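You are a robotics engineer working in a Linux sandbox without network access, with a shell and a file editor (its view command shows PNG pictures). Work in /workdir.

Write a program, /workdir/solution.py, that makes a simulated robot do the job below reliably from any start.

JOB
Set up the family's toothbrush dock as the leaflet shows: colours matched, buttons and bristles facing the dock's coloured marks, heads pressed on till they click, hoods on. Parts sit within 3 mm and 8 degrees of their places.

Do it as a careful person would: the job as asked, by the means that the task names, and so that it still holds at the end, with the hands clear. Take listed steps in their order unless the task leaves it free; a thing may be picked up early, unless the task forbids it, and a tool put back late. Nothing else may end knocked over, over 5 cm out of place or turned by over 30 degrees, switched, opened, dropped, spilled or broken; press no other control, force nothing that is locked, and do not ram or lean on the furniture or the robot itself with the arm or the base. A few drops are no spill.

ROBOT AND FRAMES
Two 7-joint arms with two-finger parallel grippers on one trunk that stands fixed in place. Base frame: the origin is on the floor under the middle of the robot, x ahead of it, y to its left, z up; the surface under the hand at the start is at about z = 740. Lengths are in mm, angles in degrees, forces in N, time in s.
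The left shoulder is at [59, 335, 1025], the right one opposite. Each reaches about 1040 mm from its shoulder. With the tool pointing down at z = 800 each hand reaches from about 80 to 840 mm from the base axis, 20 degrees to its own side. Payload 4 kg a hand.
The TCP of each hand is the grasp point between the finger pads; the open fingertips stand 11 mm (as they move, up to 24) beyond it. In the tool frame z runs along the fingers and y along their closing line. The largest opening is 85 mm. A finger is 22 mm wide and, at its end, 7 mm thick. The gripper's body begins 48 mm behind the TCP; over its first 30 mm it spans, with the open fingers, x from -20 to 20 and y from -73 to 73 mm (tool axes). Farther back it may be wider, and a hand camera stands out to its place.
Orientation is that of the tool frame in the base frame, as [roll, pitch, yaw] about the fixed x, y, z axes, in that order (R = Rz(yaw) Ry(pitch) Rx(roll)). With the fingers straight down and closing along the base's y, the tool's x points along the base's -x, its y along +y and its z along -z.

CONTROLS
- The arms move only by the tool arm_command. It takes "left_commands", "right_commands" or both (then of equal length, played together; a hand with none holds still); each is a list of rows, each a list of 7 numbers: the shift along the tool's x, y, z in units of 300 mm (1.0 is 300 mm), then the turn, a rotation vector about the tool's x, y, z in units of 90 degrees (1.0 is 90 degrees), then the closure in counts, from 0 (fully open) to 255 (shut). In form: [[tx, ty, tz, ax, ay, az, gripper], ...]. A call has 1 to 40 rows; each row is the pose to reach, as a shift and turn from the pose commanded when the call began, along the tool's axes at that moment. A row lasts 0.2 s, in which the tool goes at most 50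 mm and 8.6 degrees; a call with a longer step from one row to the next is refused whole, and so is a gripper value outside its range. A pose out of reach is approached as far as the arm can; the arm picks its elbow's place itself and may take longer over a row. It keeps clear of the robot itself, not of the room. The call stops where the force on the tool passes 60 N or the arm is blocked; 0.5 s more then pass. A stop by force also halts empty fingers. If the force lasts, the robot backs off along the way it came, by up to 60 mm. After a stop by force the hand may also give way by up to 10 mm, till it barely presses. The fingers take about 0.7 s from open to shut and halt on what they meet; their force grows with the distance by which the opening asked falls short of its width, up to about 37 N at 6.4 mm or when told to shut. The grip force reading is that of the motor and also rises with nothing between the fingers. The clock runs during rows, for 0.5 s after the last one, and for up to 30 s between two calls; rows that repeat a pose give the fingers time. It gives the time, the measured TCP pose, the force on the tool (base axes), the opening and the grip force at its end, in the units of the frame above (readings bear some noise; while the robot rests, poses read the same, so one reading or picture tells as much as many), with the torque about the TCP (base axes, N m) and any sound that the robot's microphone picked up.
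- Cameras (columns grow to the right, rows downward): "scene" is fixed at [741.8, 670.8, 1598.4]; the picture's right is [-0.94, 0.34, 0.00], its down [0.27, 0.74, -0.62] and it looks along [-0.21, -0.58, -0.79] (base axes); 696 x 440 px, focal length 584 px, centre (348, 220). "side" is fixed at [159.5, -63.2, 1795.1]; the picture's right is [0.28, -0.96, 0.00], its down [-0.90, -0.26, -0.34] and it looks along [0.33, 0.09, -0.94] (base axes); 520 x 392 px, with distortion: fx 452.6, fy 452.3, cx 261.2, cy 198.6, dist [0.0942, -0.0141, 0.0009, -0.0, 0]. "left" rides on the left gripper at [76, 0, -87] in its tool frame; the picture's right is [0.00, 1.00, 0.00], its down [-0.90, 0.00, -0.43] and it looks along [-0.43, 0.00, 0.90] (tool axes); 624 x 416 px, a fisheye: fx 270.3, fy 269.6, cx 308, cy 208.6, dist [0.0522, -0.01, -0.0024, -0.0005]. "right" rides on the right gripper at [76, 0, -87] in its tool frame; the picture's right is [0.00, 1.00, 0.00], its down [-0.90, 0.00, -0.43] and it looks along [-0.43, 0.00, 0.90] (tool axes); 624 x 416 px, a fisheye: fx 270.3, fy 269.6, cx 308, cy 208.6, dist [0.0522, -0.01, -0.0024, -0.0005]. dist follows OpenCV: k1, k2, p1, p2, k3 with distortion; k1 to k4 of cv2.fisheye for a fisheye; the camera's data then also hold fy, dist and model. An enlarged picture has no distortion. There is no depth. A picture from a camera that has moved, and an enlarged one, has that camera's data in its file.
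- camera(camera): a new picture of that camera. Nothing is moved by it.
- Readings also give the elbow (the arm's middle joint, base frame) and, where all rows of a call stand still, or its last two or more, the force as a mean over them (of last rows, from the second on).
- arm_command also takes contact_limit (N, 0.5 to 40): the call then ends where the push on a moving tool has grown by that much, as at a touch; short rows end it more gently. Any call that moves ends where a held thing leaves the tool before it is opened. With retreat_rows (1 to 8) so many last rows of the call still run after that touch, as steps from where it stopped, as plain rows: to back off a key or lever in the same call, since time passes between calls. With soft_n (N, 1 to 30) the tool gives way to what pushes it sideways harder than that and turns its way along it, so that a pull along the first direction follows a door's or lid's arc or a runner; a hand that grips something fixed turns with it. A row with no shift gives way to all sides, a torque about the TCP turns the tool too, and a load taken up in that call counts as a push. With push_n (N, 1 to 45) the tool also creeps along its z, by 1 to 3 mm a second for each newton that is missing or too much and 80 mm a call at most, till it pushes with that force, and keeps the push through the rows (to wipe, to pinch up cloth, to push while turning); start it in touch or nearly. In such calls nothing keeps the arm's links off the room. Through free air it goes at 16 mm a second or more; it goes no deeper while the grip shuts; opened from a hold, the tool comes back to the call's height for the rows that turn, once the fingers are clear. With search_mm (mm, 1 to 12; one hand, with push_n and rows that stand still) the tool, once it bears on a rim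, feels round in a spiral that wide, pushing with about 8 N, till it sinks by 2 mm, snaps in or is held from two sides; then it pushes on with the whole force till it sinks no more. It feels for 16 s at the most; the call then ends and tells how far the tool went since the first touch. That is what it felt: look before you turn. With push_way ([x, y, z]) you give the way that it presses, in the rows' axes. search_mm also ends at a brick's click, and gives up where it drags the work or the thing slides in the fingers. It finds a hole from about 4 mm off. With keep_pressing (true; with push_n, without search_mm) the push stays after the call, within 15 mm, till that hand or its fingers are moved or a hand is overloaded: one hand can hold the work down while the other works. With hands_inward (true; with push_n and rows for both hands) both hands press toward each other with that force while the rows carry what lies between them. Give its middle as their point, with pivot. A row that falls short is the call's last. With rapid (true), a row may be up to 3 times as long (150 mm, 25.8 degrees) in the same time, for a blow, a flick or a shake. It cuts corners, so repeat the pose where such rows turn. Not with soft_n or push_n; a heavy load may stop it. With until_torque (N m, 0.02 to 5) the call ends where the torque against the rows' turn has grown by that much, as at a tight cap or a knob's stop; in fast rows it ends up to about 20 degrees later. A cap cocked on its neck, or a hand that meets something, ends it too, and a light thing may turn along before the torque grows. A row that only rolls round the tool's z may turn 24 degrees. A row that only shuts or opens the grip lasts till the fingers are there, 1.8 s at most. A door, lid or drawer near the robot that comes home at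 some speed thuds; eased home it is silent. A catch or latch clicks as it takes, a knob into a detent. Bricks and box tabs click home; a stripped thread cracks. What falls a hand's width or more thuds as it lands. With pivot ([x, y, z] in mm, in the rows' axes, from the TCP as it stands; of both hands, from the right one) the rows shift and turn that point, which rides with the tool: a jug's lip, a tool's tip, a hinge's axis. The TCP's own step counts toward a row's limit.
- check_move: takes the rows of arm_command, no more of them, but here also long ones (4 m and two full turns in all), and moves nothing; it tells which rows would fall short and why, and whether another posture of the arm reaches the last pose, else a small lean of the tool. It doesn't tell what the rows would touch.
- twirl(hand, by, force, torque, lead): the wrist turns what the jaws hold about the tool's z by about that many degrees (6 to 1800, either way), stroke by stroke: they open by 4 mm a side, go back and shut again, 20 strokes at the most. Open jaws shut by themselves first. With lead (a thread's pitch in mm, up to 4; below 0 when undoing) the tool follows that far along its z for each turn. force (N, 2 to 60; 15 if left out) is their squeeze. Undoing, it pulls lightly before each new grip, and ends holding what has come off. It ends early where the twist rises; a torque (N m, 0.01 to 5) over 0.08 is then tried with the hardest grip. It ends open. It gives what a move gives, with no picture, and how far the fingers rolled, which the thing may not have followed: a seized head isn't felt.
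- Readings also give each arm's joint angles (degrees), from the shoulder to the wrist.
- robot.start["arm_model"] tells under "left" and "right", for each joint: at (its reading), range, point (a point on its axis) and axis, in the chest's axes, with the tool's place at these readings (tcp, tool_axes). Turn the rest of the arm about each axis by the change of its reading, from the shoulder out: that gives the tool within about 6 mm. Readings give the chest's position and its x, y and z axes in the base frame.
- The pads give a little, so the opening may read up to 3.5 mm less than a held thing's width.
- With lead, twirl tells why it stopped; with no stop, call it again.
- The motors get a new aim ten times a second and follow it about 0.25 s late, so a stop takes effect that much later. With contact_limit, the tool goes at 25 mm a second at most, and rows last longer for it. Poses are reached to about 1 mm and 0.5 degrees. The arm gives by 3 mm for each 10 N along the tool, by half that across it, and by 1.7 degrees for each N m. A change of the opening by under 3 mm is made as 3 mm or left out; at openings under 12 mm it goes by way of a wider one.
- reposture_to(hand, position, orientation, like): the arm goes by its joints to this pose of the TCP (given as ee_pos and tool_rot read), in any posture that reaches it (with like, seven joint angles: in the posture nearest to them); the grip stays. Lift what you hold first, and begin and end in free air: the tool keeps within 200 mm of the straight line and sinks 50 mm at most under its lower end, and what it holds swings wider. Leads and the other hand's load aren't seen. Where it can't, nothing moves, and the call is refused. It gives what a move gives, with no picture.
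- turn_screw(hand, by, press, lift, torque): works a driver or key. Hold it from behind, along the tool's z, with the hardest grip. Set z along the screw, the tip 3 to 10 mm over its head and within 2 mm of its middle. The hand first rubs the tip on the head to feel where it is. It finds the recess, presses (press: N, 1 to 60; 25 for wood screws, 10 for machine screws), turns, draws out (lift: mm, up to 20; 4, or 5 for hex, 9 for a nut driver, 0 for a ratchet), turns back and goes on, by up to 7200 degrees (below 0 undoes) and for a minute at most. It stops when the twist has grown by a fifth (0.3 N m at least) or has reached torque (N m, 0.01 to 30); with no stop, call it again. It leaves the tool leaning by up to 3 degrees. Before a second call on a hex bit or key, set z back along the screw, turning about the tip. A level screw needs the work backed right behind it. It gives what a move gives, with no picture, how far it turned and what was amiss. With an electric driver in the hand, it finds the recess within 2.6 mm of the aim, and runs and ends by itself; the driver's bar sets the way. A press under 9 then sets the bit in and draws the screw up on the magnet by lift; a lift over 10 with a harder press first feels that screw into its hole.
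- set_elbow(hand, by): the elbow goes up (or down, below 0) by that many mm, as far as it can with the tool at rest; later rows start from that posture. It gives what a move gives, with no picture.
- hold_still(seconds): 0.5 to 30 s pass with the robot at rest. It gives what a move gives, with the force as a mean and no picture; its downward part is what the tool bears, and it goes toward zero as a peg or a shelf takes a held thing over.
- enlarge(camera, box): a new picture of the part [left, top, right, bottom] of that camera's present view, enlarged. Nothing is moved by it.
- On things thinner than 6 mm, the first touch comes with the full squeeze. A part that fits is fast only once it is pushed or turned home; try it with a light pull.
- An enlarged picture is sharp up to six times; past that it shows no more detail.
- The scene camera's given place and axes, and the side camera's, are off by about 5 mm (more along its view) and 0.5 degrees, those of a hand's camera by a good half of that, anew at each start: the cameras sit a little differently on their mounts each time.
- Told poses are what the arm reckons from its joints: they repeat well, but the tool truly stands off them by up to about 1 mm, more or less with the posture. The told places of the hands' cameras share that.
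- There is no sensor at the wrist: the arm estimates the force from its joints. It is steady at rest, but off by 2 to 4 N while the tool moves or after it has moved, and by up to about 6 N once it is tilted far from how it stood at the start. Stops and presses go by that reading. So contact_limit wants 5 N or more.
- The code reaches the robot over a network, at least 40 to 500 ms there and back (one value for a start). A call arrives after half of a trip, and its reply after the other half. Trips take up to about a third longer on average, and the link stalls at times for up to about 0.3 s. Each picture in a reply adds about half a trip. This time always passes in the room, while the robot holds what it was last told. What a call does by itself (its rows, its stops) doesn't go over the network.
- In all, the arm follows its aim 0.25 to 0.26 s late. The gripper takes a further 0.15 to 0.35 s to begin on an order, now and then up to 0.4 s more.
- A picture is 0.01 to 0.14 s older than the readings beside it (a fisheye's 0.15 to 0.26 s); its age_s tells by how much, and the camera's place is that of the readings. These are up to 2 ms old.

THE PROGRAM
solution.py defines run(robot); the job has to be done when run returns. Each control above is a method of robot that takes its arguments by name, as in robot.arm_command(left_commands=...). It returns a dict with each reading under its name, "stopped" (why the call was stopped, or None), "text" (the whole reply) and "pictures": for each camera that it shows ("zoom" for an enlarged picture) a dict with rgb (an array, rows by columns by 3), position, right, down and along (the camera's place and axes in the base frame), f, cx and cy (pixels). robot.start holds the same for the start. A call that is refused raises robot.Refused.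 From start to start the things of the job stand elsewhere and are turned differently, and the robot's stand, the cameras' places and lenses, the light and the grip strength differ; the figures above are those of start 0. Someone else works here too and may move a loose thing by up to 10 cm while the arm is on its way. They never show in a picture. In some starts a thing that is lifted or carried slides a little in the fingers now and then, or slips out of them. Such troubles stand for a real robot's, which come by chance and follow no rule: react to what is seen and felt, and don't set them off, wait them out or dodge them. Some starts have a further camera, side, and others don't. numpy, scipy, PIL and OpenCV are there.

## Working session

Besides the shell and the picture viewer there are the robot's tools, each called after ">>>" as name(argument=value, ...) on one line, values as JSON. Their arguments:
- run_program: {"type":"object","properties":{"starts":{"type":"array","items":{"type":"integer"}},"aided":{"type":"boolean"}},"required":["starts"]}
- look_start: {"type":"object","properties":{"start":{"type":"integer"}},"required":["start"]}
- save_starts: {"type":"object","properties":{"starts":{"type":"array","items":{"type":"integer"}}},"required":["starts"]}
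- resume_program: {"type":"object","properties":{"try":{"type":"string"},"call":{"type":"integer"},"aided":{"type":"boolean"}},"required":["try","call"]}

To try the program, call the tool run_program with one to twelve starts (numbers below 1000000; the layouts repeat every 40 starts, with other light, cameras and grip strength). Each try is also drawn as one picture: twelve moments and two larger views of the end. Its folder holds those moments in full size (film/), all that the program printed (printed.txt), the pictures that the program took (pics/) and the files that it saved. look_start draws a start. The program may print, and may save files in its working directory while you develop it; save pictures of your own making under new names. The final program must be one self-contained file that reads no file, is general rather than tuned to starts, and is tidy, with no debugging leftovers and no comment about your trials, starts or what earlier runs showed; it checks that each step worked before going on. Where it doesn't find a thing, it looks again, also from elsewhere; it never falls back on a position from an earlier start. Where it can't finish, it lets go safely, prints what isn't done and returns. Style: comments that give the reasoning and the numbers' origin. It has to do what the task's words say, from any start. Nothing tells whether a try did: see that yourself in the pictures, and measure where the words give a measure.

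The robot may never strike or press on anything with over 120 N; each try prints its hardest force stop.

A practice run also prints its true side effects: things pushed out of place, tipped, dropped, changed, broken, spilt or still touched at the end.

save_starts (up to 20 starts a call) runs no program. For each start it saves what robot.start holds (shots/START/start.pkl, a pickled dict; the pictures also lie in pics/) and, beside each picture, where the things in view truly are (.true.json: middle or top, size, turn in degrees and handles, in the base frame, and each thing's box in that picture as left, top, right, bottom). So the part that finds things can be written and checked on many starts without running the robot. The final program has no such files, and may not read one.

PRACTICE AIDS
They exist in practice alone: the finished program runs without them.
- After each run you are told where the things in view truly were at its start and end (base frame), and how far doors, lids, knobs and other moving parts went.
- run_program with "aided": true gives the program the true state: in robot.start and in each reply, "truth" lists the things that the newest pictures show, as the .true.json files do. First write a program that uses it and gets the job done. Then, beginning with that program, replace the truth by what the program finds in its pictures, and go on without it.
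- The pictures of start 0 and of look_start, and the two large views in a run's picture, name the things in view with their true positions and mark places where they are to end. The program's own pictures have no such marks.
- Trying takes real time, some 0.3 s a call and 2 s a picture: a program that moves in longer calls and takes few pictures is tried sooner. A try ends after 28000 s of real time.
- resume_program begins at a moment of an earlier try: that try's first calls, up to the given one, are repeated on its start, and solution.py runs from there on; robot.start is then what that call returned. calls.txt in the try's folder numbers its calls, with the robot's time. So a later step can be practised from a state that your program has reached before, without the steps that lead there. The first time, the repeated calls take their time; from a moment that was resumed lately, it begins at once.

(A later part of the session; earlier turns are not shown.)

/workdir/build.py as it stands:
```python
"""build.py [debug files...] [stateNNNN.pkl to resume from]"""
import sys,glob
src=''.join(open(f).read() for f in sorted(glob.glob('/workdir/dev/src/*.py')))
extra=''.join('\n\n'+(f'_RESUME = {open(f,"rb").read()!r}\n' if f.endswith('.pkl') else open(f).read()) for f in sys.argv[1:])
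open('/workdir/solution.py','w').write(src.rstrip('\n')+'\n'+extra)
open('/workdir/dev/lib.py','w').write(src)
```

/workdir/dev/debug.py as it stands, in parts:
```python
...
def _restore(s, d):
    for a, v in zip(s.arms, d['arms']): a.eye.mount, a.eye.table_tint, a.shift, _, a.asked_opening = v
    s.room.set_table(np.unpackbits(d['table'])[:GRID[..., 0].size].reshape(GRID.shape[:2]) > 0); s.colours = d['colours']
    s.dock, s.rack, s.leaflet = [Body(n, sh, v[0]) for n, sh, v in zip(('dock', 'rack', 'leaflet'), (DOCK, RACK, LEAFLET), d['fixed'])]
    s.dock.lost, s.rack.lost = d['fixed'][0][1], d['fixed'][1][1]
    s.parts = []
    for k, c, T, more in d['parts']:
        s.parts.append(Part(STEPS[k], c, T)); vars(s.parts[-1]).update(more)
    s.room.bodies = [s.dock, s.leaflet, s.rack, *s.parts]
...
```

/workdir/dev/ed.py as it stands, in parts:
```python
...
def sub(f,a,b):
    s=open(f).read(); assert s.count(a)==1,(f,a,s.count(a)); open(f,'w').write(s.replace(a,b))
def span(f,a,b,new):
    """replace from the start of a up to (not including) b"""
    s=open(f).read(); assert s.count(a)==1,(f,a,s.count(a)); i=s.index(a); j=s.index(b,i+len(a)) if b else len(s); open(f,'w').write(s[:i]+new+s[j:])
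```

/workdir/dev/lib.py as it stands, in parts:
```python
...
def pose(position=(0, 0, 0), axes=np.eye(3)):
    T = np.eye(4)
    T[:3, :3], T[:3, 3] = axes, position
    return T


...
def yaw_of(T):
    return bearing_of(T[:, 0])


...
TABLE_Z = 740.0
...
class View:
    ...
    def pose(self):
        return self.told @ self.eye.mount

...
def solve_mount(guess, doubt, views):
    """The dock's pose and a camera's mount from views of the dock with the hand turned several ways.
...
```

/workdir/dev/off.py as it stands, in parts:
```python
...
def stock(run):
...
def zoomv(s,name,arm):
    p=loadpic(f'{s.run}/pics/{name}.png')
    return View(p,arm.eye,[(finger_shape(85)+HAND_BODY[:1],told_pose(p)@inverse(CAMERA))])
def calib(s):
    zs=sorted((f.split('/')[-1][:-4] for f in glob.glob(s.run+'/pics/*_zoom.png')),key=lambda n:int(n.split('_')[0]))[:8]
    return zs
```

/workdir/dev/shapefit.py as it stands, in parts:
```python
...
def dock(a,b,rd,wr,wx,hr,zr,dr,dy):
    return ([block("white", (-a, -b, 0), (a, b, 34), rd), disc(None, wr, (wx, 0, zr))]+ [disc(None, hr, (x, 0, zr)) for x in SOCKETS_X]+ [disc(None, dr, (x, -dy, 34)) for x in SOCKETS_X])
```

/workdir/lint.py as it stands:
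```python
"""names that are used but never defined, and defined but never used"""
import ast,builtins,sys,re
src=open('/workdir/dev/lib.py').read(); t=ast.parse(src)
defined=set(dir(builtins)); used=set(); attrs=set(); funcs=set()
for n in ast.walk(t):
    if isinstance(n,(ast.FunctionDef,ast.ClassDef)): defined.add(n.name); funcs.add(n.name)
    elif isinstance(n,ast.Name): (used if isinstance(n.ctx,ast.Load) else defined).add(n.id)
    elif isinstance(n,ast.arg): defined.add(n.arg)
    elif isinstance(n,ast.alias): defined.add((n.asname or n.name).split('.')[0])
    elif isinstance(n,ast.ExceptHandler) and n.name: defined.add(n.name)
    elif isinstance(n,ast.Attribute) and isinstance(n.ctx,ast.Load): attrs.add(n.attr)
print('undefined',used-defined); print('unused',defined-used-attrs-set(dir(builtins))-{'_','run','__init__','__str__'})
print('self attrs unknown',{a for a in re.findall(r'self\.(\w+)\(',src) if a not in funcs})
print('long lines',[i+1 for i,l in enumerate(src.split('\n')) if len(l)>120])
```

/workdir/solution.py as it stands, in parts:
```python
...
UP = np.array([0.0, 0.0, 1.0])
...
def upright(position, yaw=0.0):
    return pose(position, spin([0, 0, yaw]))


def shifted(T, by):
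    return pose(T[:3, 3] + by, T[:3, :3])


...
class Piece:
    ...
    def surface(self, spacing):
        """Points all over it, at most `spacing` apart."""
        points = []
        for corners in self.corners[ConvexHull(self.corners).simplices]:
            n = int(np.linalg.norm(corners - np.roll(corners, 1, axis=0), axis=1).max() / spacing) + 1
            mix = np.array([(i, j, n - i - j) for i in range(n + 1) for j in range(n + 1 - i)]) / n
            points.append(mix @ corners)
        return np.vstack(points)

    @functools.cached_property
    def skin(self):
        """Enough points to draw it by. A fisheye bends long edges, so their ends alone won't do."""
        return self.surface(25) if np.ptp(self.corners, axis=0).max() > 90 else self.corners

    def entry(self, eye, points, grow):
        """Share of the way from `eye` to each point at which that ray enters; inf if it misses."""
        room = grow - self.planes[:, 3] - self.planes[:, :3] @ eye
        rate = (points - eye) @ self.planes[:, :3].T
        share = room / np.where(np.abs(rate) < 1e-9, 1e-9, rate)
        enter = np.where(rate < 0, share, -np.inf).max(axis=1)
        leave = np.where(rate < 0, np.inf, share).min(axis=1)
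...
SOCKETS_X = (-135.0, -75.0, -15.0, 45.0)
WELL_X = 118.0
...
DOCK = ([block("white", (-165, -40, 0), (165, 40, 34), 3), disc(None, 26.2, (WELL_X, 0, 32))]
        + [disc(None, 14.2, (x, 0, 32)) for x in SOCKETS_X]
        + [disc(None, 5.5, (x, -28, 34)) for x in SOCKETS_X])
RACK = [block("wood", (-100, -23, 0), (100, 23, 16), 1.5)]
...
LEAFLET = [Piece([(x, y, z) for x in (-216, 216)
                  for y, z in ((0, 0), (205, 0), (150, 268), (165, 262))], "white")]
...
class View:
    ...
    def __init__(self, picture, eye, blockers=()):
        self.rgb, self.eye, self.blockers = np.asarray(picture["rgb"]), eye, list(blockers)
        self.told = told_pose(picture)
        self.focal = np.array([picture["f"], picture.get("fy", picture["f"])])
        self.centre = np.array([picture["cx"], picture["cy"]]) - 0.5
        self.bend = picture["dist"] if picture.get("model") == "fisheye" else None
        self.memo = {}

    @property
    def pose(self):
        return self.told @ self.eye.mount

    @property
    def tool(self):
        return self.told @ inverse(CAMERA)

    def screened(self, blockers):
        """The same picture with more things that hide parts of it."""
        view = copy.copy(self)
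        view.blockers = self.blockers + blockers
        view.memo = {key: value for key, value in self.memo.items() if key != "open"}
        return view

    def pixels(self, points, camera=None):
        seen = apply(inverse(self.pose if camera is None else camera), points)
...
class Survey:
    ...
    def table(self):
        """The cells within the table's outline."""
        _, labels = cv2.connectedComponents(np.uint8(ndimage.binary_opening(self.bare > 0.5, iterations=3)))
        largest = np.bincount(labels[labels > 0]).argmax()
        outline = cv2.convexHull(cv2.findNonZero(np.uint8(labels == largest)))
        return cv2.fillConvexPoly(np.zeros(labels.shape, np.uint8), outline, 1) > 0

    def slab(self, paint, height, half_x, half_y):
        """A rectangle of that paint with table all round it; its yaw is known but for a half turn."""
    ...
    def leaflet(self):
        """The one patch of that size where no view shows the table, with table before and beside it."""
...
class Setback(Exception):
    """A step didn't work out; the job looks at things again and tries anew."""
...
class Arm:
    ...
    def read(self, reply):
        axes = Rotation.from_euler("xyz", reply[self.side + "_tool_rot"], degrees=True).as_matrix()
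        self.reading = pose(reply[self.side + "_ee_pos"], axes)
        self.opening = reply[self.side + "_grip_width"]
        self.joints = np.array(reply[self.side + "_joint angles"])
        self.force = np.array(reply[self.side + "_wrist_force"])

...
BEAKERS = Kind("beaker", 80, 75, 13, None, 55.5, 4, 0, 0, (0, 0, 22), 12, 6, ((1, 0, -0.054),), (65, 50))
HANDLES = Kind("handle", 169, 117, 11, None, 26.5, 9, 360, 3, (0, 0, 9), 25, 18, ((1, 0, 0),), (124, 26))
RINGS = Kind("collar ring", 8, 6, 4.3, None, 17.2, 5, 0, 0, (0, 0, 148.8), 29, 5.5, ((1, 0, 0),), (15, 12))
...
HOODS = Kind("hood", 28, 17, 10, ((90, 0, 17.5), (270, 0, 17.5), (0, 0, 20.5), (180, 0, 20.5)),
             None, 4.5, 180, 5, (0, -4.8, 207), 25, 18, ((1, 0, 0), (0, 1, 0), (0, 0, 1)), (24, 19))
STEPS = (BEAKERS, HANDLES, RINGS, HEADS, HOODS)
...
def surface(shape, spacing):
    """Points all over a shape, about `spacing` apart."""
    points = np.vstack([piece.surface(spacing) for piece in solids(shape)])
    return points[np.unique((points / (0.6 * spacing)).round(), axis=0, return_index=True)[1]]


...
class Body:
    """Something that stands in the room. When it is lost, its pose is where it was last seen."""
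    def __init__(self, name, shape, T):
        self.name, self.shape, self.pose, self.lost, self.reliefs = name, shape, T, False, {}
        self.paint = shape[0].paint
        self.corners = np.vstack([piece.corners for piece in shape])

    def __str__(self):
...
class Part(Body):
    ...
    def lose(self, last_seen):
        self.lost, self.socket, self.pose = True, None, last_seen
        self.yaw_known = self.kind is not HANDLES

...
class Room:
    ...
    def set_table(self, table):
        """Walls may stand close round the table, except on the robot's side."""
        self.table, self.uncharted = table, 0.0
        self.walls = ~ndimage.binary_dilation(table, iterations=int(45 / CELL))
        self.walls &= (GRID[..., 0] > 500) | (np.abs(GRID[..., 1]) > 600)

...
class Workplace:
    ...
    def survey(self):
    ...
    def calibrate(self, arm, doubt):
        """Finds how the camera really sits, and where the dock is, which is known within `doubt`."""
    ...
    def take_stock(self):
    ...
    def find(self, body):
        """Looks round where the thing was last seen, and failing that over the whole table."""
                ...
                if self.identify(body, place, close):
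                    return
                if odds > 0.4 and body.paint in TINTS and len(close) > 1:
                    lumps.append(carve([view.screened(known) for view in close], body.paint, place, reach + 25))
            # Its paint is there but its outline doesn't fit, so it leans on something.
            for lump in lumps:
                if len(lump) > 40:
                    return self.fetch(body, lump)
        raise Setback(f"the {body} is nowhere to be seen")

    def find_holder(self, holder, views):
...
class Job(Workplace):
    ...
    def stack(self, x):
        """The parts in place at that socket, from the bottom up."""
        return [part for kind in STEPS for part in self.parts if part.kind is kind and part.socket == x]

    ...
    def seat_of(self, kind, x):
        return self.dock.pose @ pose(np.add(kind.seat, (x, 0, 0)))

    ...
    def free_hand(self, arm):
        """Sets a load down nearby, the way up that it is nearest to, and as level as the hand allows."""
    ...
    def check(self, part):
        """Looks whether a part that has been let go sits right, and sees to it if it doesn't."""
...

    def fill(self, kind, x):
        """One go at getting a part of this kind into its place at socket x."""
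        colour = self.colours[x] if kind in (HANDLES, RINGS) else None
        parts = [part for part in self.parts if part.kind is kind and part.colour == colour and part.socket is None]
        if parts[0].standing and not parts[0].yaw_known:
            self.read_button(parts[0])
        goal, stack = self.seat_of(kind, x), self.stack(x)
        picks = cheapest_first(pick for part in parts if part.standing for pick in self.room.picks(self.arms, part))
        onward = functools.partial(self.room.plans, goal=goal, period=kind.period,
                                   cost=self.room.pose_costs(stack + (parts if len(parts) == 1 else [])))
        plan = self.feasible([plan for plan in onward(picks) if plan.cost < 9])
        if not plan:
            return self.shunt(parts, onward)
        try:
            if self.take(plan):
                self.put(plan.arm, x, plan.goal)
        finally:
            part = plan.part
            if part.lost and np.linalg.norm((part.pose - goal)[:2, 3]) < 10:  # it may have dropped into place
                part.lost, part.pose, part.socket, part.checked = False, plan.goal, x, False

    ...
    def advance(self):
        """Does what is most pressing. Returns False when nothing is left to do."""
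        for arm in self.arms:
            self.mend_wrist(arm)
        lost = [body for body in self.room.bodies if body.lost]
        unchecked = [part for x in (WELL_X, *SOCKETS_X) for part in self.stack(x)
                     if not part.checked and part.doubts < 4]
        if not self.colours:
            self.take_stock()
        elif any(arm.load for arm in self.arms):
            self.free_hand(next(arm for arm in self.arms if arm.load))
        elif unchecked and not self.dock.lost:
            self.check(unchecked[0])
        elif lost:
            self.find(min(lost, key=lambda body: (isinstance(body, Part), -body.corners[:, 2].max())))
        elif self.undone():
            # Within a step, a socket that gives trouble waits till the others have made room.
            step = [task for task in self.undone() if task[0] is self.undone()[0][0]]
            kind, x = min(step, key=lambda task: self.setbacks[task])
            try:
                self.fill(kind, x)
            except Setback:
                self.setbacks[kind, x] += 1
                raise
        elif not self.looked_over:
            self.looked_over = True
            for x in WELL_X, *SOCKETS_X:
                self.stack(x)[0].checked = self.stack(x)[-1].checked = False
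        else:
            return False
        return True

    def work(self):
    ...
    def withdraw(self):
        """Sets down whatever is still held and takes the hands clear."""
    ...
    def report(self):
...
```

```bash
cd /workdir; sed -n 200,420p dev/src/50_plan.py; cat dev/ed.py
```

```text
    def __init__(self):
        self.bodies = []
        self.table = np.ones(GRID.shape[:2], bool)
        self.walls = ~self.table
        self.uncharted = 270.0  # till the table has been surveyed, the leaflet's height counts all over

    def set_table(self, table):
        """Walls may stand close round the table, except on the robot's side."""
        self.table, self.uncharted = table, 0.0
        self.walls = ~ndimage.binary_dilation(table, iterations=int(45 / CELL))
        self.walls &= (GRID[..., 0] > 500) | (np.abs(GRID[..., 1]) > 600)

    def ground(self, margin, without=(), floor=0.8):
        chart = np.where(self.walls, 3000.0, TABLE_Z + floor + self.uncharted)
        lost = [body for body in self.bodies if body.lost]
        for body in self.bodies:
            if body not in without:
                adrift = body.lost or any(other.bears(body) for other in lost if not isinstance(other, Part))
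                cells, top = body.whereabouts(margin) if adrift else body.relief(margin)
                chart[cells] = np.maximum(chart[cells], top)
        return chart

    def route(self, arm, start, end, points, margin=22, without=(), low=False):
        """Up, across and down. The wrist swings about the shoulder, so it stays within reach, and
        the hand turns the way that its last joint allows. A `low` route climbs only near its end."""
        ground = self.ground(margin, without, floor=min(margin, 12))
        ends = []
        for T in start, end:
            wrist, (azimuth, tilt) = arm.wrist(T), attitude(T)
            ends.append([bearing_of(wrist), np.hypot(*wrist[:2]), wrap(azimuth - bearing_of(wrist)), tilt, T[2, 3]])
        if gap(start, arm.pose)[0] < 5:
            ends[0][2] = wrap(ends[0][2] + arm.sign * arm.joints[6]) - arm.sign * arm.joints[6]
        change = np.abs(np.subtract(*ends))
        count = int(max(gap(start, end)[0] / 20, change[0] / 2.5, change[2:4].max() / 5)) + 2

        def swing(bow):
            """The poses, drawn in towards the shoulder by `bow` midway, and the height that each needs."""
            poses = []
            for inward, (bearing, radius, roll, tilt, z) in zip(bow * np.sin(np.linspace(0, np.pi, count)),
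                                                                np.linspace(*ends, count)):
                axes, radius = tool_axes(bearing + roll, tilt), max(radius - inward, min(radius, 330))
                place = arm.shoulder + radius * spin([0, 0, bearing])[:, 0] + WRIST_TO_TCP * axes[:, 2]
                poses.append(pose((*place[:2], min(z, start[2, 3]) if low else z), axes))
            return poses, np.array([T[2, 3] + max(lift(ground, T, points), 0) for T in poses])

        path, need = swing(0)
        if need.max() > max(start[2, 3], end[2, 3]) + 80:  # a way in front of the leaflet is better than one over it
            path, need = min((path, need), swing(3 * count), swing(6 * count), key=lambda way: way[1].mean())
        leaving = np.logical_and.accumulate(need > 1300)[:-1].sum()  # a start too near a wall has to be left
        need[:leaving] = start[2, 3]
        need[-1] = max(need[-1], end[2, 3])
        if need.max() > 1300:
            arm.shunned.append(end)
            raise Setback("no way round the walls")
        apart = np.abs(np.subtract.outer(np.arange(count), np.arange(count)))
        heights = (need - 20 * np.maximum(apart - 1, 0)).max(axis=1)  # an even ramp over each obstacle
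        path = [shifted(T, (z - T[2, 3]) * UP) for T, z in zip(path, heights)]
        # Rows may be twice as long as these samples. A repeated pose keeps a corner from being cut.
        return path[:1] + path[:-1:2] + path[-1:] * 2 + [end]

    def pose_costs(self, without):
        """A function that prices a tool pose by the arm's strain and the hand's clearance."""
        grounds = [(self.ground(margin, without), price) for margin, price in ((12, 1), (6, 4), (2.5, np.inf))]
        memo = {}

        def cost(arm, T, opening, rise):
            key = arm.side, round(opening), T.round(2).tobytes()
            if key not in memo:
                total = 0.5 * (arm.strain(T) + arm.strain(shifted(T, rise * UP)))
                for ground, price in grounds:
                    if total == np.inf or lift(ground, T, hand_points(round(opening))) <= 0:
                        break
                    total += price
                memo[key] = total
            return memo[key]

        return cost

    def picks(self, arms, part, cost=None):
        """Every way to take the part, as plans without a goal."""
        cost, found = cost or self.pose_costs([part]), []
        for arm, face, tilt in itertools.product(arms, part.faces(), TILTS):
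            tool = part.grasp(face, tilt)
            # A tilt of 20 lets the camera look nearly down on the part and still see its foot.
            liking = ((tilt - (10 if part.kind is RINGS else 20)) / 25) ** 2 + (face[1] < -1)
            total, opening = min((cost(arm, tool, face[2] + spare, 70) + price, face[2] + spare)
                                 for spare, price in ((16, 0), (9, 1.5)))
            found.append(Plan(total + liking, arm, part, face, tilt, opening, inverse(tool) @ part.pose, None))
        return cheapest_first(found)

    @staticmethod
    def plans(picks, goal, period, cost):
        """The ways to go on from these picks to `goal`, turned by any multiple of `period`."""
        goals = turned(goal, np.arange(0, 360, period or 15.0))
        return cheapest_first(
            pick._replace(goal=T, cost=pick.cost + cost(pick.arm, T @ inverse(pick.held), pick.face[2] + 9,
                                                        pick.part.kind.entry + 25))
            for pick in picks for T in goals)

    def elbow_room(self, without):
        """How far each cell is from the next thing and from the table's edge, up to 90 mm."""
        free = self.table & (self.ground(2.5, without) < TABLE_Z + 2)
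        return np.minimum(ndimage.distance_transform_edt(free) * CELL, 90)

    def free_spots(self, part, wishes=tuple(itertools.product((470, 600), (-200, 0, 200)))):
        """Places on the table with room all round, near the wished ones (those that both hands reach)."""
        room = self.elbow_room([part])
        return [T[:3, 3] for wish in wishes
                for T in peaks((room > 30) * (room + 200 - 0.2 * np.linalg.norm(GRID - wish, axis=-1)), 1, 0, 0)]

    def layings(self, picks, spots, leans=(0,)):
        """The ways to go on from these picks to a spot on the table, with the part at one of the leans."""
        found = []
        for part in {pick.part for pick in picks}:
            cost, ground = self.pose_costs([part]), self.ground(12, [part])
            for pick, lean in itertools.product((pick for pick in picks if pick.part is part), leans):
                tilt = wrap(upright_tilt(pick.held) + lean)
                for spot, azimuth in itertools.product(spots, AZIMUTHS) if usable(tilt) else ():
                    goal = part.rested(tool_axes(azimuth, tilt) @ pick.held[:3, :3], spot)
                    # A small part that was turned over may leave the pads lower than itself; it is
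                    # then let go that far above the table.
                    tool = goal @ inverse(pick.held)
                    drop = max(TABLE_Z + 1 - apply(tool, hand_points(round(pick.face[2]))[:32])[:, 2].min(), 0)
                    if drop < 13 and lift(ground, shifted(goal, UP), part.corners) <= 0:
                        price = pick.cost + drop / 5 + cost(pick.arm, shifted(tool, drop * UP), pick.face[2] + 9, 50)
                        found.append(pick._replace(cost=price, goal=shifted(goal, drop * UP)))
        return cheapest_first(found)

    def relays(self, arms, part, leans, onward):
        """Ways to set the part down at one of the leans so that a second grip can go on with it.
        `onward` gives the ways that go on from a list of picks."""
        stand_in, first = copy.copy(part), {}
        for plan in self.layings(self.picks(arms, part)[:40], self.free_spots(part), leans):
            stand_in.pose = plan.goal
            turn = round(stand_in.heading / 30) if part.kind.period or stand_in.lying else 0
            first.setdefault((*stand_in.middle[:2].round(), turn), plan)
        there, found = self.pose_costs([part]), []
        for plan in list(first.values())[:48]:
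            stand_in.pose = plan.goal
            ways_on = onward(self.picks(arms, stand_in, there))
            found += [plan._replace(cost=plan.cost + then.cost) for then in ways_on[:1]]
        return cheapest_first(found)

    def rightings(self, arms, part):
        """Yields the ways to stand a fallen part up, then the ways to lay it so that it can be."""
        yield self.layings(self.picks(arms, part), self.free_spots(part, [part.middle[:2]]) + self.free_spots(part))
        yield self.relays(arms, part, (-90, 90), lambda picks: [p for p in picks if usable(upright_tilt(p.held))])

    def pinches(self, arms, points, without):
        """Ways to get the pads round some of these points, as (price, arm, pose, width), the best first."""
        cost, ground, found = self.pose_costs(without), self.ground(2.5, without, floor=1.5), []
        points = points[points[:, 2] > points[:, 2].max() - 70]  # the fingers are no longer than that
        middle = points.mean(axis=0)
        along = (points - middle) @ np.linalg.svd(points - middle, full_matrices=False)[2][0]
        for out in np.unique(np.linspace(along.min(), along.max(), 7)[1:-1] * (np.ptp(along) > 50)):
            spot = points[np.abs(along - out) < 15].mean(axis=0)
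            local = [(points - spot) @ spin([0, 0, azimuth]) for azimuth in AZIMUTHS]
            spans = np.array([np.percentile(p[np.abs(p[:, 0]) < 11, 1], (0, 100)) for p in local])
            widths = np.ptp(spans, axis=1)
            # Where the width is least, the pads lie flat on the part and it won't be squeezed out.
            square = widths < np.minimum(np.minimum(np.roll(widths, 1), np.roll(widths, -1)) + 0.5, 75)
            for i, tilt, aside in itertools.product(np.nonzero(square)[0], TILTS, (-7, 0, 7)):
                axes, opening = tool_axes(AZIMUTHS[i], tilt), widths[i] + 9
                T = pose(spot - axes @ (aside, -spans[i].mean(), fingertip_z(widths[i]) - 8), axes)
                T = shifted(T, max(lift(ground, T, hand_points(round(opening))) + 0.1, 0) * UP)
                x, _, z = apply(inverse(T), spot)
                short = z - fingertip_z(widths[i])
                if short < 2 and abs(x) < 9:
                    price = abs(out) / 12 + abs(x) / 5 + beyond(short, -4, 3) + (tilt / 40) ** 2
                    found += [(price + cost(arm, T, opening, 50), arm, T, widths[i]) for arm in arms]
        return sorted((way for way in found if way[0] < np.inf), key=lambda way: way[0])

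    def vantages(self, arm, points, cameras, attitudes=None):
        """Free tool poses whose camera shows the points, as (price, pose), the best first.
        `cameras` are (price, place) pairs."""
        ground, hand = self.ground(22, floor=22), hand_points(85)
        found, now = [], attitude(arm.pose)[0]
        for azimuth, tilt in attitudes or itertools.product(AZIMUTHS, (0, 15, 30, 45)):
            axes = tool_axes(azimuth, tilt)
            for price, camera in cameras:
                T = pose(camera - axes @ CAMERA[:3, 3], axes)
                seen = apply(inverse(T @ CAMERA), points)
                across, down = (seen[:, :2] / np.maximum(seen[:, 2:], 1)).T
                # The open fingers reach up to 0.2 below the picture's middle, the palm to 0.55.
                lowest = np.where(np.abs(across) < 0.17, 0.42, 0.17)
                if np.abs(across).max() < 0.7 and down.min() > -0.7 and (down < lowest).all():
                    found.append((price + arm.strain(T) + abs(wrap(azimuth - now)) / 120, T))
        found.sort(key=lambda entry: entry[0])
        return ((cost, T) for cost, T in found if cost < np.inf and lift(ground, T, hand) <= 0)


S='/workdir/dev/src/10_shapes.py';V='/workdir/dev/src/20_vision.py';U='/workdir/dev/src/30_survey.py';A='/workdir/dev/src/40_arm.py';P='/workdir/dev/src/50_plan.py';J='/workdir/dev/src/60_job.py';D='/workdir/dev/debug.py';H='/workdir/dev/src/00_head.py'
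def sub(f,a,b):
    s=open(f).read(); assert s.count(a)==1,(f,a,s.count(a)); open(f,'w').write(s.replace(a,b))
def span(f,a,b,new):
    """replace from the start of a up to (not including) b"""
    s=open(f).read(); assert s.count(a)==1,(f,a,s.count(a)); i=s.index(a); j=s.index(b,i+len(a)) if b else len(s); open(f,'w').write(s[:i]+new+s[j:])
```

```bash
cd /workdir; cat > /tmp/e.py <<'E'
import sys; sys.path.insert(0,'dev')
from ed import *
sub(P,'''        self.paint = shape[0].paint
''','''        self.paint = shape[0].paint
        self.searches = 0  # fruitless ones, since it was lost
''')
sub(P,'''    @functools.cached_property
    def points(self):
        return surface(self.shape, 6)
''','''    @property
    def missing(self):
        """Whether it is a part that two searches haven't turned up, and so isn't near where it was."""
        return self.lost and self.searches > 1 and isinstance(self, Part)

    @functools.cached_property
    def points(self):
        return surface(self.shape, 6)
''')
sub(P,'''        self.lost, self.socket, self.pose = True, None, last_seen
''','''        self.lost, self.searches, self.socket, self.pose = True, 0, None, last_seen
''')
sub(P,'''            if body not in without:
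                adrift''','''            if body not in without and not body.missing:
                adrift''')
sub(J,'''        raise Setback(f"the {body} is nowhere to be seen")
''','''        body.searches += 1
        raise Setback(f"the {body} is nowhere to be seen")
''')
sub(J,'''    def fill(self, kind, x):
        """One go at getting a part of this kind into its place at socket x."""
        colour = self.colours[x] if kind in (HANDLES, RINGS) else None
        parts = [part for part in self.parts if part.kind is kind and part.colour == colour and part.socket is None]
''','''    def at_hand(self, kind, x):
        """The loose parts of this kind that would do for socket x."""
        colour = self.colours[x] if kind in (HANDLES, RINGS) else None
        return [part for part in self.parts
                if part.kind is kind and part.colour == colour and part.socket is None and not part.lost]

    def fill(self, kind, x):
        """One go at getting a part of this kind into its place at socket x."""
        parts = self.at_hand(kind, x)
''')
span(J,'''        lost = [body for body in self.room.bodies if body.lost]
        unchecked''','''            try:
                self.fill(kind, x)''','''        if not self.colours:
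            self.take_stock()
            return True
        undone = self.undone()
        ready = [task for task in undone if task[0] is undone[0][0] and self.at_hand(*task)]
        # The search for a missing part is taken up again when nothing else can be done.
        lost = [body for body in self.room.bodies if body.lost and not (body.missing and ready)]
        unchecked = [part for x in (WELL_X, *SOCKETS_X) for part in self.stack(x)
                     if not part.checked and part.doubts < 4]
        if any(arm.load for arm in self.arms):
            self.free_hand(next(arm for arm in self.arms if arm.load))
        elif unchecked and not self.dock.lost:
            self.check(unchecked[0])
        elif lost:
            self.find(min(lost, key=lambda body: (isinstance(body, Part), body.searches, -body.corners[:, 2].max())))
        elif ready:
            # Within a step, a socket that gives trouble waits till the others have made room.
            kind, x = min(ready, key=lambda task: self.setbacks[task])
''')
E
python3 /tmp/e.py && python3 build.py && python3 lint.py; grep -n "def advance" -A42 solution.py; grep -n "\.lost = \|\.lost, " solution.py
```

```text
undefined set()
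unused set()
self attrs unknown set()
long lines []
2197:    def advance(self):
2198-        """Does what is most pressing. Returns False when nothing is left to do."""
2199-        for arm in self.arms:
2200-            self.mend_wrist(arm)
2201-        if not self.colours:
2202-            self.take_stock()
2203-            return True
2204-        undone = self.undone()
2205-        ready = [task for task in undone if task[0] is undone[0][0] and self.at_hand(*task)]
2206-        # The search for a missing part is taken up again when nothing else can be done.
2207-        lost = [body for body in self.room.bodies if body.lost and not (body.missing and ready)]
2208-        unchecked = [part for x in (WELL_X, *SOCKETS_X) for part in self.stack(x)
2209-                     if not part.checked and part.doubts < 4]
2210-        if any(arm.load for arm in self.arms):
2211-            self.free_hand(next(arm for arm in self.arms if arm.load))
2212-        elif unchecked and not self.dock.lost:
2213-            self.check(unchecked[0])
2214-        elif lost:
2215-            self.find(min(lost, key=lambda body: (isinstance(body, Part), body.searches, -body.corners[:, 2].max())))
2216-        elif ready:
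2217-            # Within a step, a socket that gives trouble waits till the others have made room.
2218-            kind, x = min(ready, key=lambda task: self.setbacks[task])
2219-            try:
2220-                self.fill(kind, x)
2221-            except Setback:
2222-                self.setbacks[kind, x] += 1
2223-                raise
2224-        elif not self.looked_over:
2225-            self.looked_over = True
2226-            for x in WELL_X, *SOCKETS_X:
2227-                self.stack(x)[0].checked = self.stack(x)[-1].checked = False
2228-        else:
2229-            return False
2230-        return True
2231-
2232-    def work(self):
2233-        for _ in range(250):  # some 50 goes do it when all is well
2234-            try:
2235-                if not self.advance():
2236-                    break
2237-            # A picture that shows nothing of use may also leave the arithmetic with nothing to go on.
2238-            except (Setback, self.robot.Refused, ValueError, IndexError, cv2.error) as trouble:
2239-                print(f"Setback: {trouble}.")
1019:        self.name, self.shape, self.pose, self.lost, self.reliefs = name, shape, T, False, {}
1079:        self.lost, self.searches, self.socket, self.pose = True, 0, None, last_seen
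1525:                self.parts[-1].lost = T is None
1542:        holder.pose, holder.lost = T, False
1623:                body.lost = True
1711:                part.pose, part.lost = result.pose, False
1754:        part.pose, part.lost = T, False
1924:            self.dock.lost = True
1937:            self.dock.lost = True
2072:                part.lost, part.socket = False, x
2187:                part.lost, part.pose, part.socket, part.checked = False, plan.goal, x, False
```

```bash
cd /workdir; cat dev/off.py; cat build.py; ls runs/032_start44 | grep state | tail -5
```

```text
"""offline job from a clean run's survey pictures"""
from st import *
def stock(run):
    run=glob.glob(f'/workdir/runs/{run}*')[0]
    st=pickle.load(open(glob.glob('/workdir/shots/*/start.pkl')[0],'rb'))
    s=Job(types.SimpleNamespace(start=st,Refused=KeyError)); s.run=run
    names=sorted((f.split('/')[-1][:-4] for f in glob.glob(run+'/pics/*_left.png')+glob.glob(run+'/pics/*_right.png')),key=lambda n:int(n.split('_')[0]))
    s.names=[n for n in names if not n.startswith('000')]
    views=[wide(s,n) for n in s.names[:8]]
    for arm in s.arms:
        mine=[v for v in views if v.eye is arm.eye]
        middle = np.array(grid_of(range(380, 700, 10), range(-400, 400, 10), [TABLE_Z]))
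        arm.eye.table_tint = np.median(np.vstack([tint_of(sample(view.smooth(1), at)[sample(view.open_pixels(), at) > 0.99]) for view, at in ((view, view.pixels(middle)) for view in mine)]), axis=0)
    survey=Survey(views)
    found = survey.slab("white", 34, 165, 40), survey.slab("wood", 16, 100, 23), survey.leaflet()
    s.dock, s.rack, s.leaflet = map(Body, ("dock", "rack", "leaflet"), (DOCK, RACK, LEAFLET), found)
    s.room.set_table(survey.table()); s.list_parts(survey); s.first=survey
    s.colours=dict(zip(SOCKETS_X,COLOURS))
    return s
def zoomv(s,name,arm):
    p=loadpic(f'{s.run}/pics/{name}.png')
    return View(p,arm.eye,[(finger_shape(85)+HAND_BODY[:1],told_pose(p)@inverse(CAMERA))])
def calib(s):
    zs=sorted((f.split('/')[-1][:-4] for f in glob.glob(s.run+'/pics/*_zoom.png')),key=lambda n:int(n.split('_')[0]))[:8]
    return zs
"""build.py [debug files...] [stateNNNN.pkl to resume from]"""
import sys,glob
src=''.join(open(f).read() for f in sorted(glob.glob('/workdir/dev/src/*.py')))
extra=''.join('\n\n'+(f'_RESUME = {open(f,"rb").read()!r}\n' if f.endswith('.pkl') else open(f).read()) for f in sys.argv[1:])
open('/workdir/solution.py','w').write(src.rstrip('\n')+'\n'+extra)
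open('/workdir/dev/lib.py','w').write(src)
state0798.pkl
state0804.pkl
state0807.pkl
state0813.pkl
state0816.pkl
```

```bash
cd /workdir; cat > dev/hook30.py <<'E'
def _HOOK(job):
    job.robot.start['pictures']
    views = job.survey(); survey = Survey(views)
    job.dock = Body('dock', DOCK, upright((635, -19, 740), 98))
    job.rack = Body('rack', RACK, survey.slab("wood", 16, 100, 23)); job.leaflet = Body('leaflet', LEAFLET, survey.leaflet())
    job.room.set_table(survey.table())
    job.colours = dict(zip(SOCKETS_X, ('teal', 'pink', 'yellow', 'red')))
    for kind in STEPS[:4]:
        for x in ([WELL_X] if kind is BEAKERS else SOCKETS_X):
            p = Part(kind, job.colours[x] if kind in (HANDLES, RINGS) else None, job.seat_of(kind, x))
            p.socket, p.checked, p.yaw_known = x, True, True; job.parts.append(p)
    for x, y, t in (399, -339, 141), (475, -86, 178), (553, -255, -85), (535, -32, 0):
        job.parts.append(Part(HOODS, None, upright((x, y, 740), t)))
    job.parts[-1].lose(shifted(job.parts[-1].pose, 200 * UP))
    job.room.bodies = [job.dock, job.leaflet, job.rack, *job.parts]
    for arm, doubt in zip(job.arms, (3, 1)): job.calibrate(arm, doubt)
    job.work(); job.withdraw(); job.report()
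_RESUME = None
_run = run
def run(robot):
    class R:
        start = dict(robot.start); Refused = robot.Refused
        def __getattr__(s, n): return getattr(robot, n)
    R.start['pictures'] = {s: robot.camera(camera=s)['pictures'][s] for s in ('left', 'right')}
    _run(R())
E
python3 build.py dev/debug.py dev/hook30.py; python3 -c "import ast;ast.parse(open('solution.py').read())"
```

```text
(no output)
```

>>> resume_program(try="033_start30", call=564, aided=true)

```text
start 30: the program ran to its end; ended at 1163 s after 41 calls; force stops 0; side effects: none; picture: runs/035_start30/film.png
truly, at the start (base frame, mm): toothbrush dock middle [635.0, -19.0, 757.0], turned 98.0 degrees; rinsing beaker middle [675.0, -475.0, 780.0], turned 127.0 degrees; teal toothbrush handle middle [776.0, 268.0, 825.0], turned -99.0 degrees; teal collar ring middle [445.0, -133.0, 744.0], turned 120.0 degrees; bristle hood middle [643.0, -272.0, 754.0], turned 13.0 degrees; pink toothbrush handle middle [658.0, 279.0, 825.0], turned -106.0 degrees; pink collar ring middle [419.0, 40.0, 744.0], turned 43.0 degrees; bristle hood middle [399.0, -339.0, 754.0], turned 141.0 degrees; yellow toothbrush handle middle [627.0, 195.0, 825.0], turned -15.0 degrees; yellow collar ring middle [496.0, 312.0, 744.0], turned 178.0 degrees; bristle hood middle [476.0, -85.0, 754.0], turned 178.0 degrees; red toothbrush handle middle [513.0, 155.0, 825.0], turned -77.0 degrees; red collar ring middle [529.0, -217.0, 744.0], turned -141.0 degrees; bristle hood middle [553.0, -255.0, 754.0], turned -85.0 degrees; toothbrush head middle [476.0, -350.0, 793.0], turned -53.0 degrees; toothbrush head middle [506.0, -390.0, 793.0], turned -53.0 degrees
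truly, at the end (base frame, mm): toothbrush dock middle [635.0, -19.0, 757.0], turned 98.0 degrees; rinsing beaker middle [619.0, 98.0, 802.0], turned 105.0 degrees; teal toothbrush handle middle [652.0, -152.0, 833.0], turned 100.0 degrees; teal collar ring middle [653.0, -152.0, 893.0], turned -37.0 degrees; bristle hood middle [639.0, 0.0, 788.0], turned -24.0 degrees; pink toothbrush handle middle [645.0, -92.0, 833.0], turned 98.0 degrees; pink collar ring middle [645.0, -92.0, 893.0], turned 79.0 degrees; bristle hood middle [399.0, -339.0, 754.0], turned 141.0 degrees; yellow toothbrush handle middle [637.0, -34.0, 833.0], turned 97.0 degrees; yellow collar ring middle [637.0, -33.0, 893.0], turned 53.0 degrees; bristle hood middle [475.0, -86.0, 754.0], turned 178.0 degrees; red toothbrush handle middle [629.0, 26.0, 833.0], turned 97.0 degrees; red collar ring middle [629.0, 26.0, 893.0], turned -43.0 degrees; bristle hood middle [553.0, -255.0, 754.0], turned -85.0 degrees; toothbrush head middle [655.0, -152.0, 935.0], turned 97.0 degrees; toothbrush head middle [648.0, -92.0, 936.0], turned 98.0 degrees

                                             ~~~~~~~~~~~~~^^^^^^^^^^^^
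  File "solution.py", line 2313, in g
    r = f(self, *a, **k)
  File "solution.py", line 1482, in calibrate
    raise Setback("the dock isn't where the survey put it")
<run_path>.Setback: the dock isn't where the survey put it
```

```bash
cd /workdir; ls runs/035_start30 runs/035_start30/pics | head -70; cut -c1-220 runs/035_start30/log.txt | head -40; cat runs/035_start30/calls.txt | head -8
```

```text
runs/035_start30:
calls.txt
f001_0.jpg
f002_0.jpg
f003_0.jpg
f004_0.jpg
f005_0.jpg
f006_0.jpg
f007_0.jpg
f008_0.jpg
film
film.png
fits.pkl
log.txt
pics
printed.txt
solution.py

runs/035_start30/pics:
622_left.json
622_left.png
623_right.json
623_right.png
626_right.json
626_right.png
629_right.json
629_right.png
632_right.json
632_right.png
635_right.json
635_right.png
639_left.json
639_left.png
642_left.json
642_left.png
645_left.json
645_left.png
648_left.json
648_left.png
653_zoom.json
653_zoom.png
656_zoom.json
656_zoom.png
659_zoom.json
659_zoom.png
663_zoom.json
663_zoom.png
        truth dock [635 -19 757] y98 t0; rinsing beaker [619  98 802] y105 t0; teal handle [ 652 -152  833] y100 t0; teal ring [ 653 -152  893] y-37 t0; bristle hood [639   0 788] y-24 t0; pink handle [645 -92 833] y98 t
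      #2 r survey (450.0 -389.9 1060.8 az-0 t10) e[0.  0.1 0.8] w85.2 F[0.4 0.  0.4] J[ -5   5   6 100  -3  66  12]
      #5 r survey (419.2 -109.8 1059.2 az0 t10) e[-0.8  0.2 -0.8] w85.2 F[ 0.6 -0.1 -1.2] J[ 26  10 -12  94   9  68 -40]
      #8 r survey (639.7 -111.2 1090.4 az-0 t28) e[-0.3 -1.2  0.4] w85.2 F[-0.3  0.8 -0.8] J[ 23  25  -6  73  18  58 -34]
      #11 r survey (639.7 -389.4 1089.9 az-0 t28) e[-0.3  0.6 -0.1] w85.2 F[ 1.  -0.6 -0.1] J[-14  18  -9  83   0  51   7]
      #13 r park (400.6 -479.8 1030.2 az0 t0) e[0.6 0.2 0.2] w85.2 F[-0.8  0.1  0.3] J[-27  10  -3  99   1  71  23]
      #15 l survey (450.2 389.7 1060.5 az0 t10) e[ 0.2 -0.3  0.5] w85.2 F[-0.8 -0.1 -1.1] J[-15   5  -5  99  -1  66  10]
      #18 l survey (419.6 109.9 1059.7 az0 t10) e[-0.4 -0.1 -0.3] w85.2 F[1.3 0.9 1.2] J[ 18  11 -21  93  11  69 -42]
      #21 l survey (640.4 109.8 1090.7 az0 t28) e[ 0.4 -0.2  0.7] w85.2 F[-0.7 -2.8  0.8] J[ 18  26 -14  73  23  59 -38]
      #24 l survey (640.2 390.2 1089.9 az-0 t28) e[ 0.2  0.2 -0.1] w85.2 F[ 0.4 -3.   0.5] J[-21  19 -19  83   5  51   3]
      #26 l park (400.0 480.4 1029.5 az-0 t-0) e[ 0.   0.4 -0.5] w85.2 F[ 1.1 -0.7  1.2] J[-38  11 -17  98   3  72  21]
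      #28 r look_from (560.5 -63.5 959.6 az60 t15) e[ 1.  -0.4 -0.7] w85.2 F[ 0.8  0.4 -1.6] J[  8  33 -25  83   7  54  28]
      #31 r look_from (582.7 30.7 948.1 az-0 t40) e[ 0.  -0.3 -0.4] w85.2 F[ 0.1 -0.1 -1.2] J[ 64  35  25  94  30  28 -71]
      #34 r look_from (559.9 -24.9 960.5 az-60 t15) e[0.3 0.  0.2] w85.2 F[ 0.1 -1.  -0.1] J[ 50  44  24  61  -2  78 -92]
      #38 r look_from (562.7 -63.9 991.0 az150 t-10) e[-0.2  0.1 -0.5] w85.2 F[-0.3  1.4 -0.4] J[ 18  37 -27  69  26  75 103]
    fit1 solve_mount (635.0 -18.2 740.0 y98.0 l0.0)>(635.7 -17.9 739.5 y97.8 l2.6) s=0.52 e=191
    fit2 solve_mount (636.6 -18.2 740.0 y98.0 l0.0)>(637.1 -18.5 739.1 y97.8 l1.4) s=0.51 e=154
    fit3 solve_mount (635.8 -19.8 740.0 y98.0 l0.0)>(636.0 -19.2 740.4 y97.7 l2.7) s=0.64 e=327
    fit4 solve_mount (633.4 -19.8 740.0 y98.0 l0.0)>(634.5 -19.1 737.9 y97.7 l0.9) s=0.59 e=313
    fit5 solve_mount (635.0 -18.2 740.0 y-82.0 l0.0)>(635.1 -18.0 739.4 y-82.3 l0.5) s=0.36 e=-58
    fit6 solve_mount (636.6 -18.2 740.0 y-82.0 l0.0)>(636.8 -19.1 739.1 y-82.2 l0.1) s=0.37 e=-50
    fit7 solve_mount (635.8 -19.8 740.0 y-82.0 l0.0)>(635.9 -19.7 739.1 y-82.2 l0.5) s=0.42 e=34
    fit8 solve_mount (633.4 -19.8 740.0 y-82.0 l0.0)>(633.9 -19.5 738.1 y-82.2 l1.3) s=0.43 e=41
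!! SETBACK the dock isn't where the survey put it call 39
Traceback (most recent call last):
  File "solution.py", line 2402, in run
    if _HOOK: _HOOK(job)
              ~~~~~^^^^^
  File "solution.py", line 2423, in _HOOK
    for arm, doubt in zip(job.arms, (3, 1)): job.calibrate(arm, doubt)
                                             ~~~~~~~~~~~~~^^^^^^^^^^^^
  File "solution.py", line 2313, in g
    r = f(self, *a, **k)
  File "solution.py", line 1482, in calibrate
    raise Setback("the dock isn't where the survey put it")
<run_path>.Setback: the dock isn't where the survey put it

END calls 39 real 86
1 6.2 s arm_command
2 10.3 s arm_command
3 10.6 s check_move
4 16.3 s arm_command
5 20.2 s arm_command
6 20.4 s camera
7 20.8 s check_move
8 24.7 s arm_command
```

View /workdir/runs/035_start30/film.png

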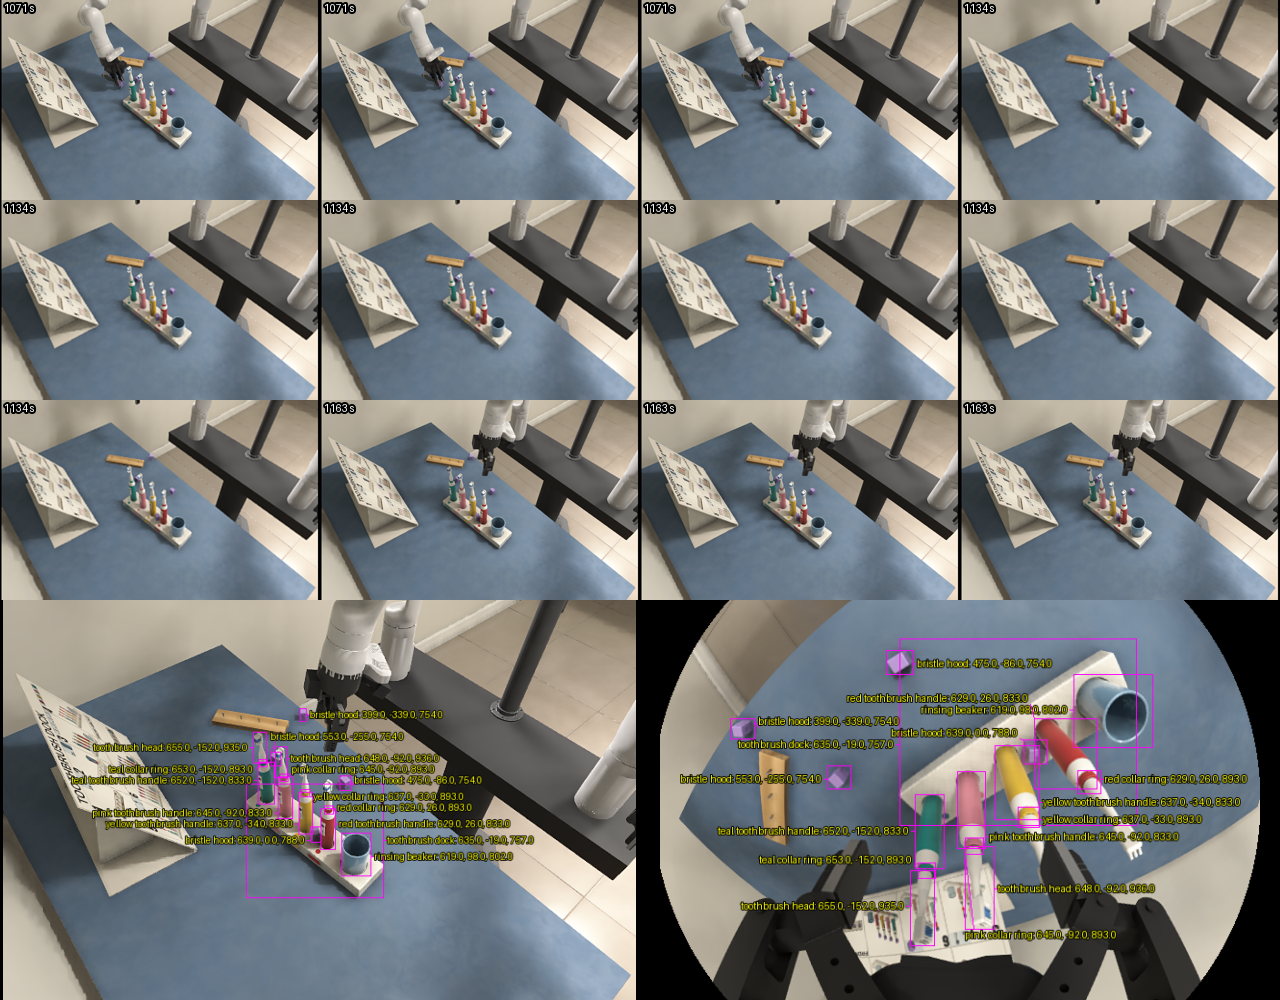

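```bash
cd /workdir; cat dev/st.py; cat > /tmp/mk.py <<'E'
import sys; sys.path.insert(0,'/workdir/dev')
from off import *
s=stock('033_start30'); zs=calib(s); print(zs, s.dock.pose[:3,3])
arms = sorted(s.arms, key=lambda arm: np.linalg.norm(arm.shoulder - s.dock.pose[:3, 3]))
for arm,names,doubt in zip(arms,(zs[:4],zs[4:]),(8,1)):
    f=solve_mount(s.dock.pose,doubt,[zoomv(s,n,arm) for n in names])
    s.dock.pose, arm.eye.mount = upright((*f[0][:2, 3], TABLE_Z), yaw_of(f[0])), f[1]
    print(arm.side, f[1][:3,3], s.dock.pose[:3,3], yaw_of(s.dock.pose))
s.colours = dict(zip(SOCKETS_X, ('teal', 'pink', 'yellow', 'red'))); s.parts=[]
for kind in STEPS[:4]:
    for x in ([WELL_X] if kind is BEAKERS else SOCKETS_X):
        p = Part(kind, s.colours[x] if kind in (HANDLES, RINGS) else None, s.seat_of(kind, x))
        p.socket, p.checked, p.yaw_known = x, True, True; s.parts.append(p)
for x, y, t in (399, -339, 141), (475, -86, 178), (553, -255, -85), (580, -32, 0):
    s.parts.append(Part(HOODS, None, upright((x, y, 740), t)))
s.parts[-1].lose(shifted(s.parts[-1].pose, 220 * UP))
d = dict(arms=[(a.eye.mount, a.eye.table_tint, a.shift, a.commanded, 85) for a in s.arms], table=np.packbits(s.room.table), colours=s.colours,
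     fixed=[(b.pose, b.lost) for b in (s.dock, s.rack, s.leaflet)],
     parts=[(STEPS.index(p.kind), p.colour, p.pose, {k: v for k, v in vars(p).items() if isinstance(v, (bool, float, int, type(None), np.floating)) and k != 'colour'}) for p in s.parts])
pickle.dump(d, open('/workdir/dev/state30.pkl','wb'))
E
cd dev && python3 /tmp/mk.py; cd ..; sed -i 's/a.eye.mount, a.eye.table_tint, a.shift, _, a.asked_opening = v/a.eye.mount, a.eye.table_tint, _, _, a.asked_opening = v/' dev/debug.py; python3 build.py dev/debug.py dev/state30.pkl
```

```text
"""offline job from a run's state"""
from dbg import *
import types
def fake(run,n):
    run=glob.glob(f'/workdir/runs/{run}*')[0]
    f=max(s for s in glob.glob(run+'/state*.pkl') if int(s[-8:-4])<=n); d=pickle.load(open(f,'rb'))
    st=pickle.load(open(glob.glob('/workdir/shots/*/start.pkl')[0],'rb'))
    s=Job(types.SimpleNamespace(start=st,Refused=KeyError))
    for a, v in zip(s.arms, d['arms']): a.eye.mount, a.eye.table_tint, a.shift, a.commanded, a.asked_opening = v
    s.room.set_table(np.unpackbits(d['table'])[:GRID[..., 0].size].reshape(GRID.shape[:2]) > 0); s.colours = d['colours']
    s.dock, s.rack, s.leaflet = [Body(nm, sh, v[0]) for nm, sh, v in zip(('dock','rack','leaflet'),(DOCK, RACK, LEAFLET), d['fixed'])]
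    s.parts = []
    for k, c, T, more in d['parts']:
        s.parts.append(Part(STEPS[k], c, T)); vars(s.parts[-1]).update(more)
    s.room.bodies = [s.dock, s.leaflet, s.rack, *s.parts]; s.run=run
    return s
def wide(s,name):
    p=loadpic(f'{s.run}/pics/{name}.png'); arm=s.arms['left' in name]
    return View(p,arm.eye,[(finger_shape(85)+HAND_BODY[:1],told_pose(p)@inverse(CAMERA))])
def chart_im(c,box=(330,900,-550,550),k=3):
    i0,i1,j0,j1=[int(v) for v in ((box[0]-200)/3,(box[1]-200)/3,(box[2]+750)/3,(box[3]+750)/3)]
    c=np.asarray(c,np.float32)[i0:i1,j0:j1][::-1,::-1]
    if c.ndim==2: c=np.dstack([c]*3)
    return cv2.resize(np.uint8(np.clip(c,0,1)*255),None,fx=k,fy=k,interpolation=cv2.INTER_NEAREST)
['042_zoom', '046_zoom', '049_zoom', '056_zoom', '063_zoom', '067_zoom', '070_zoom', '076_zoom'] [635. -18. 740.]
right [-0.05 -0.2  -1.17] [634.76 -19.18 740.  ] 97.7945091962709
left [-0.71  2.76  1.72] [634.36 -18.54 740.  ] 97.64107457771252
```

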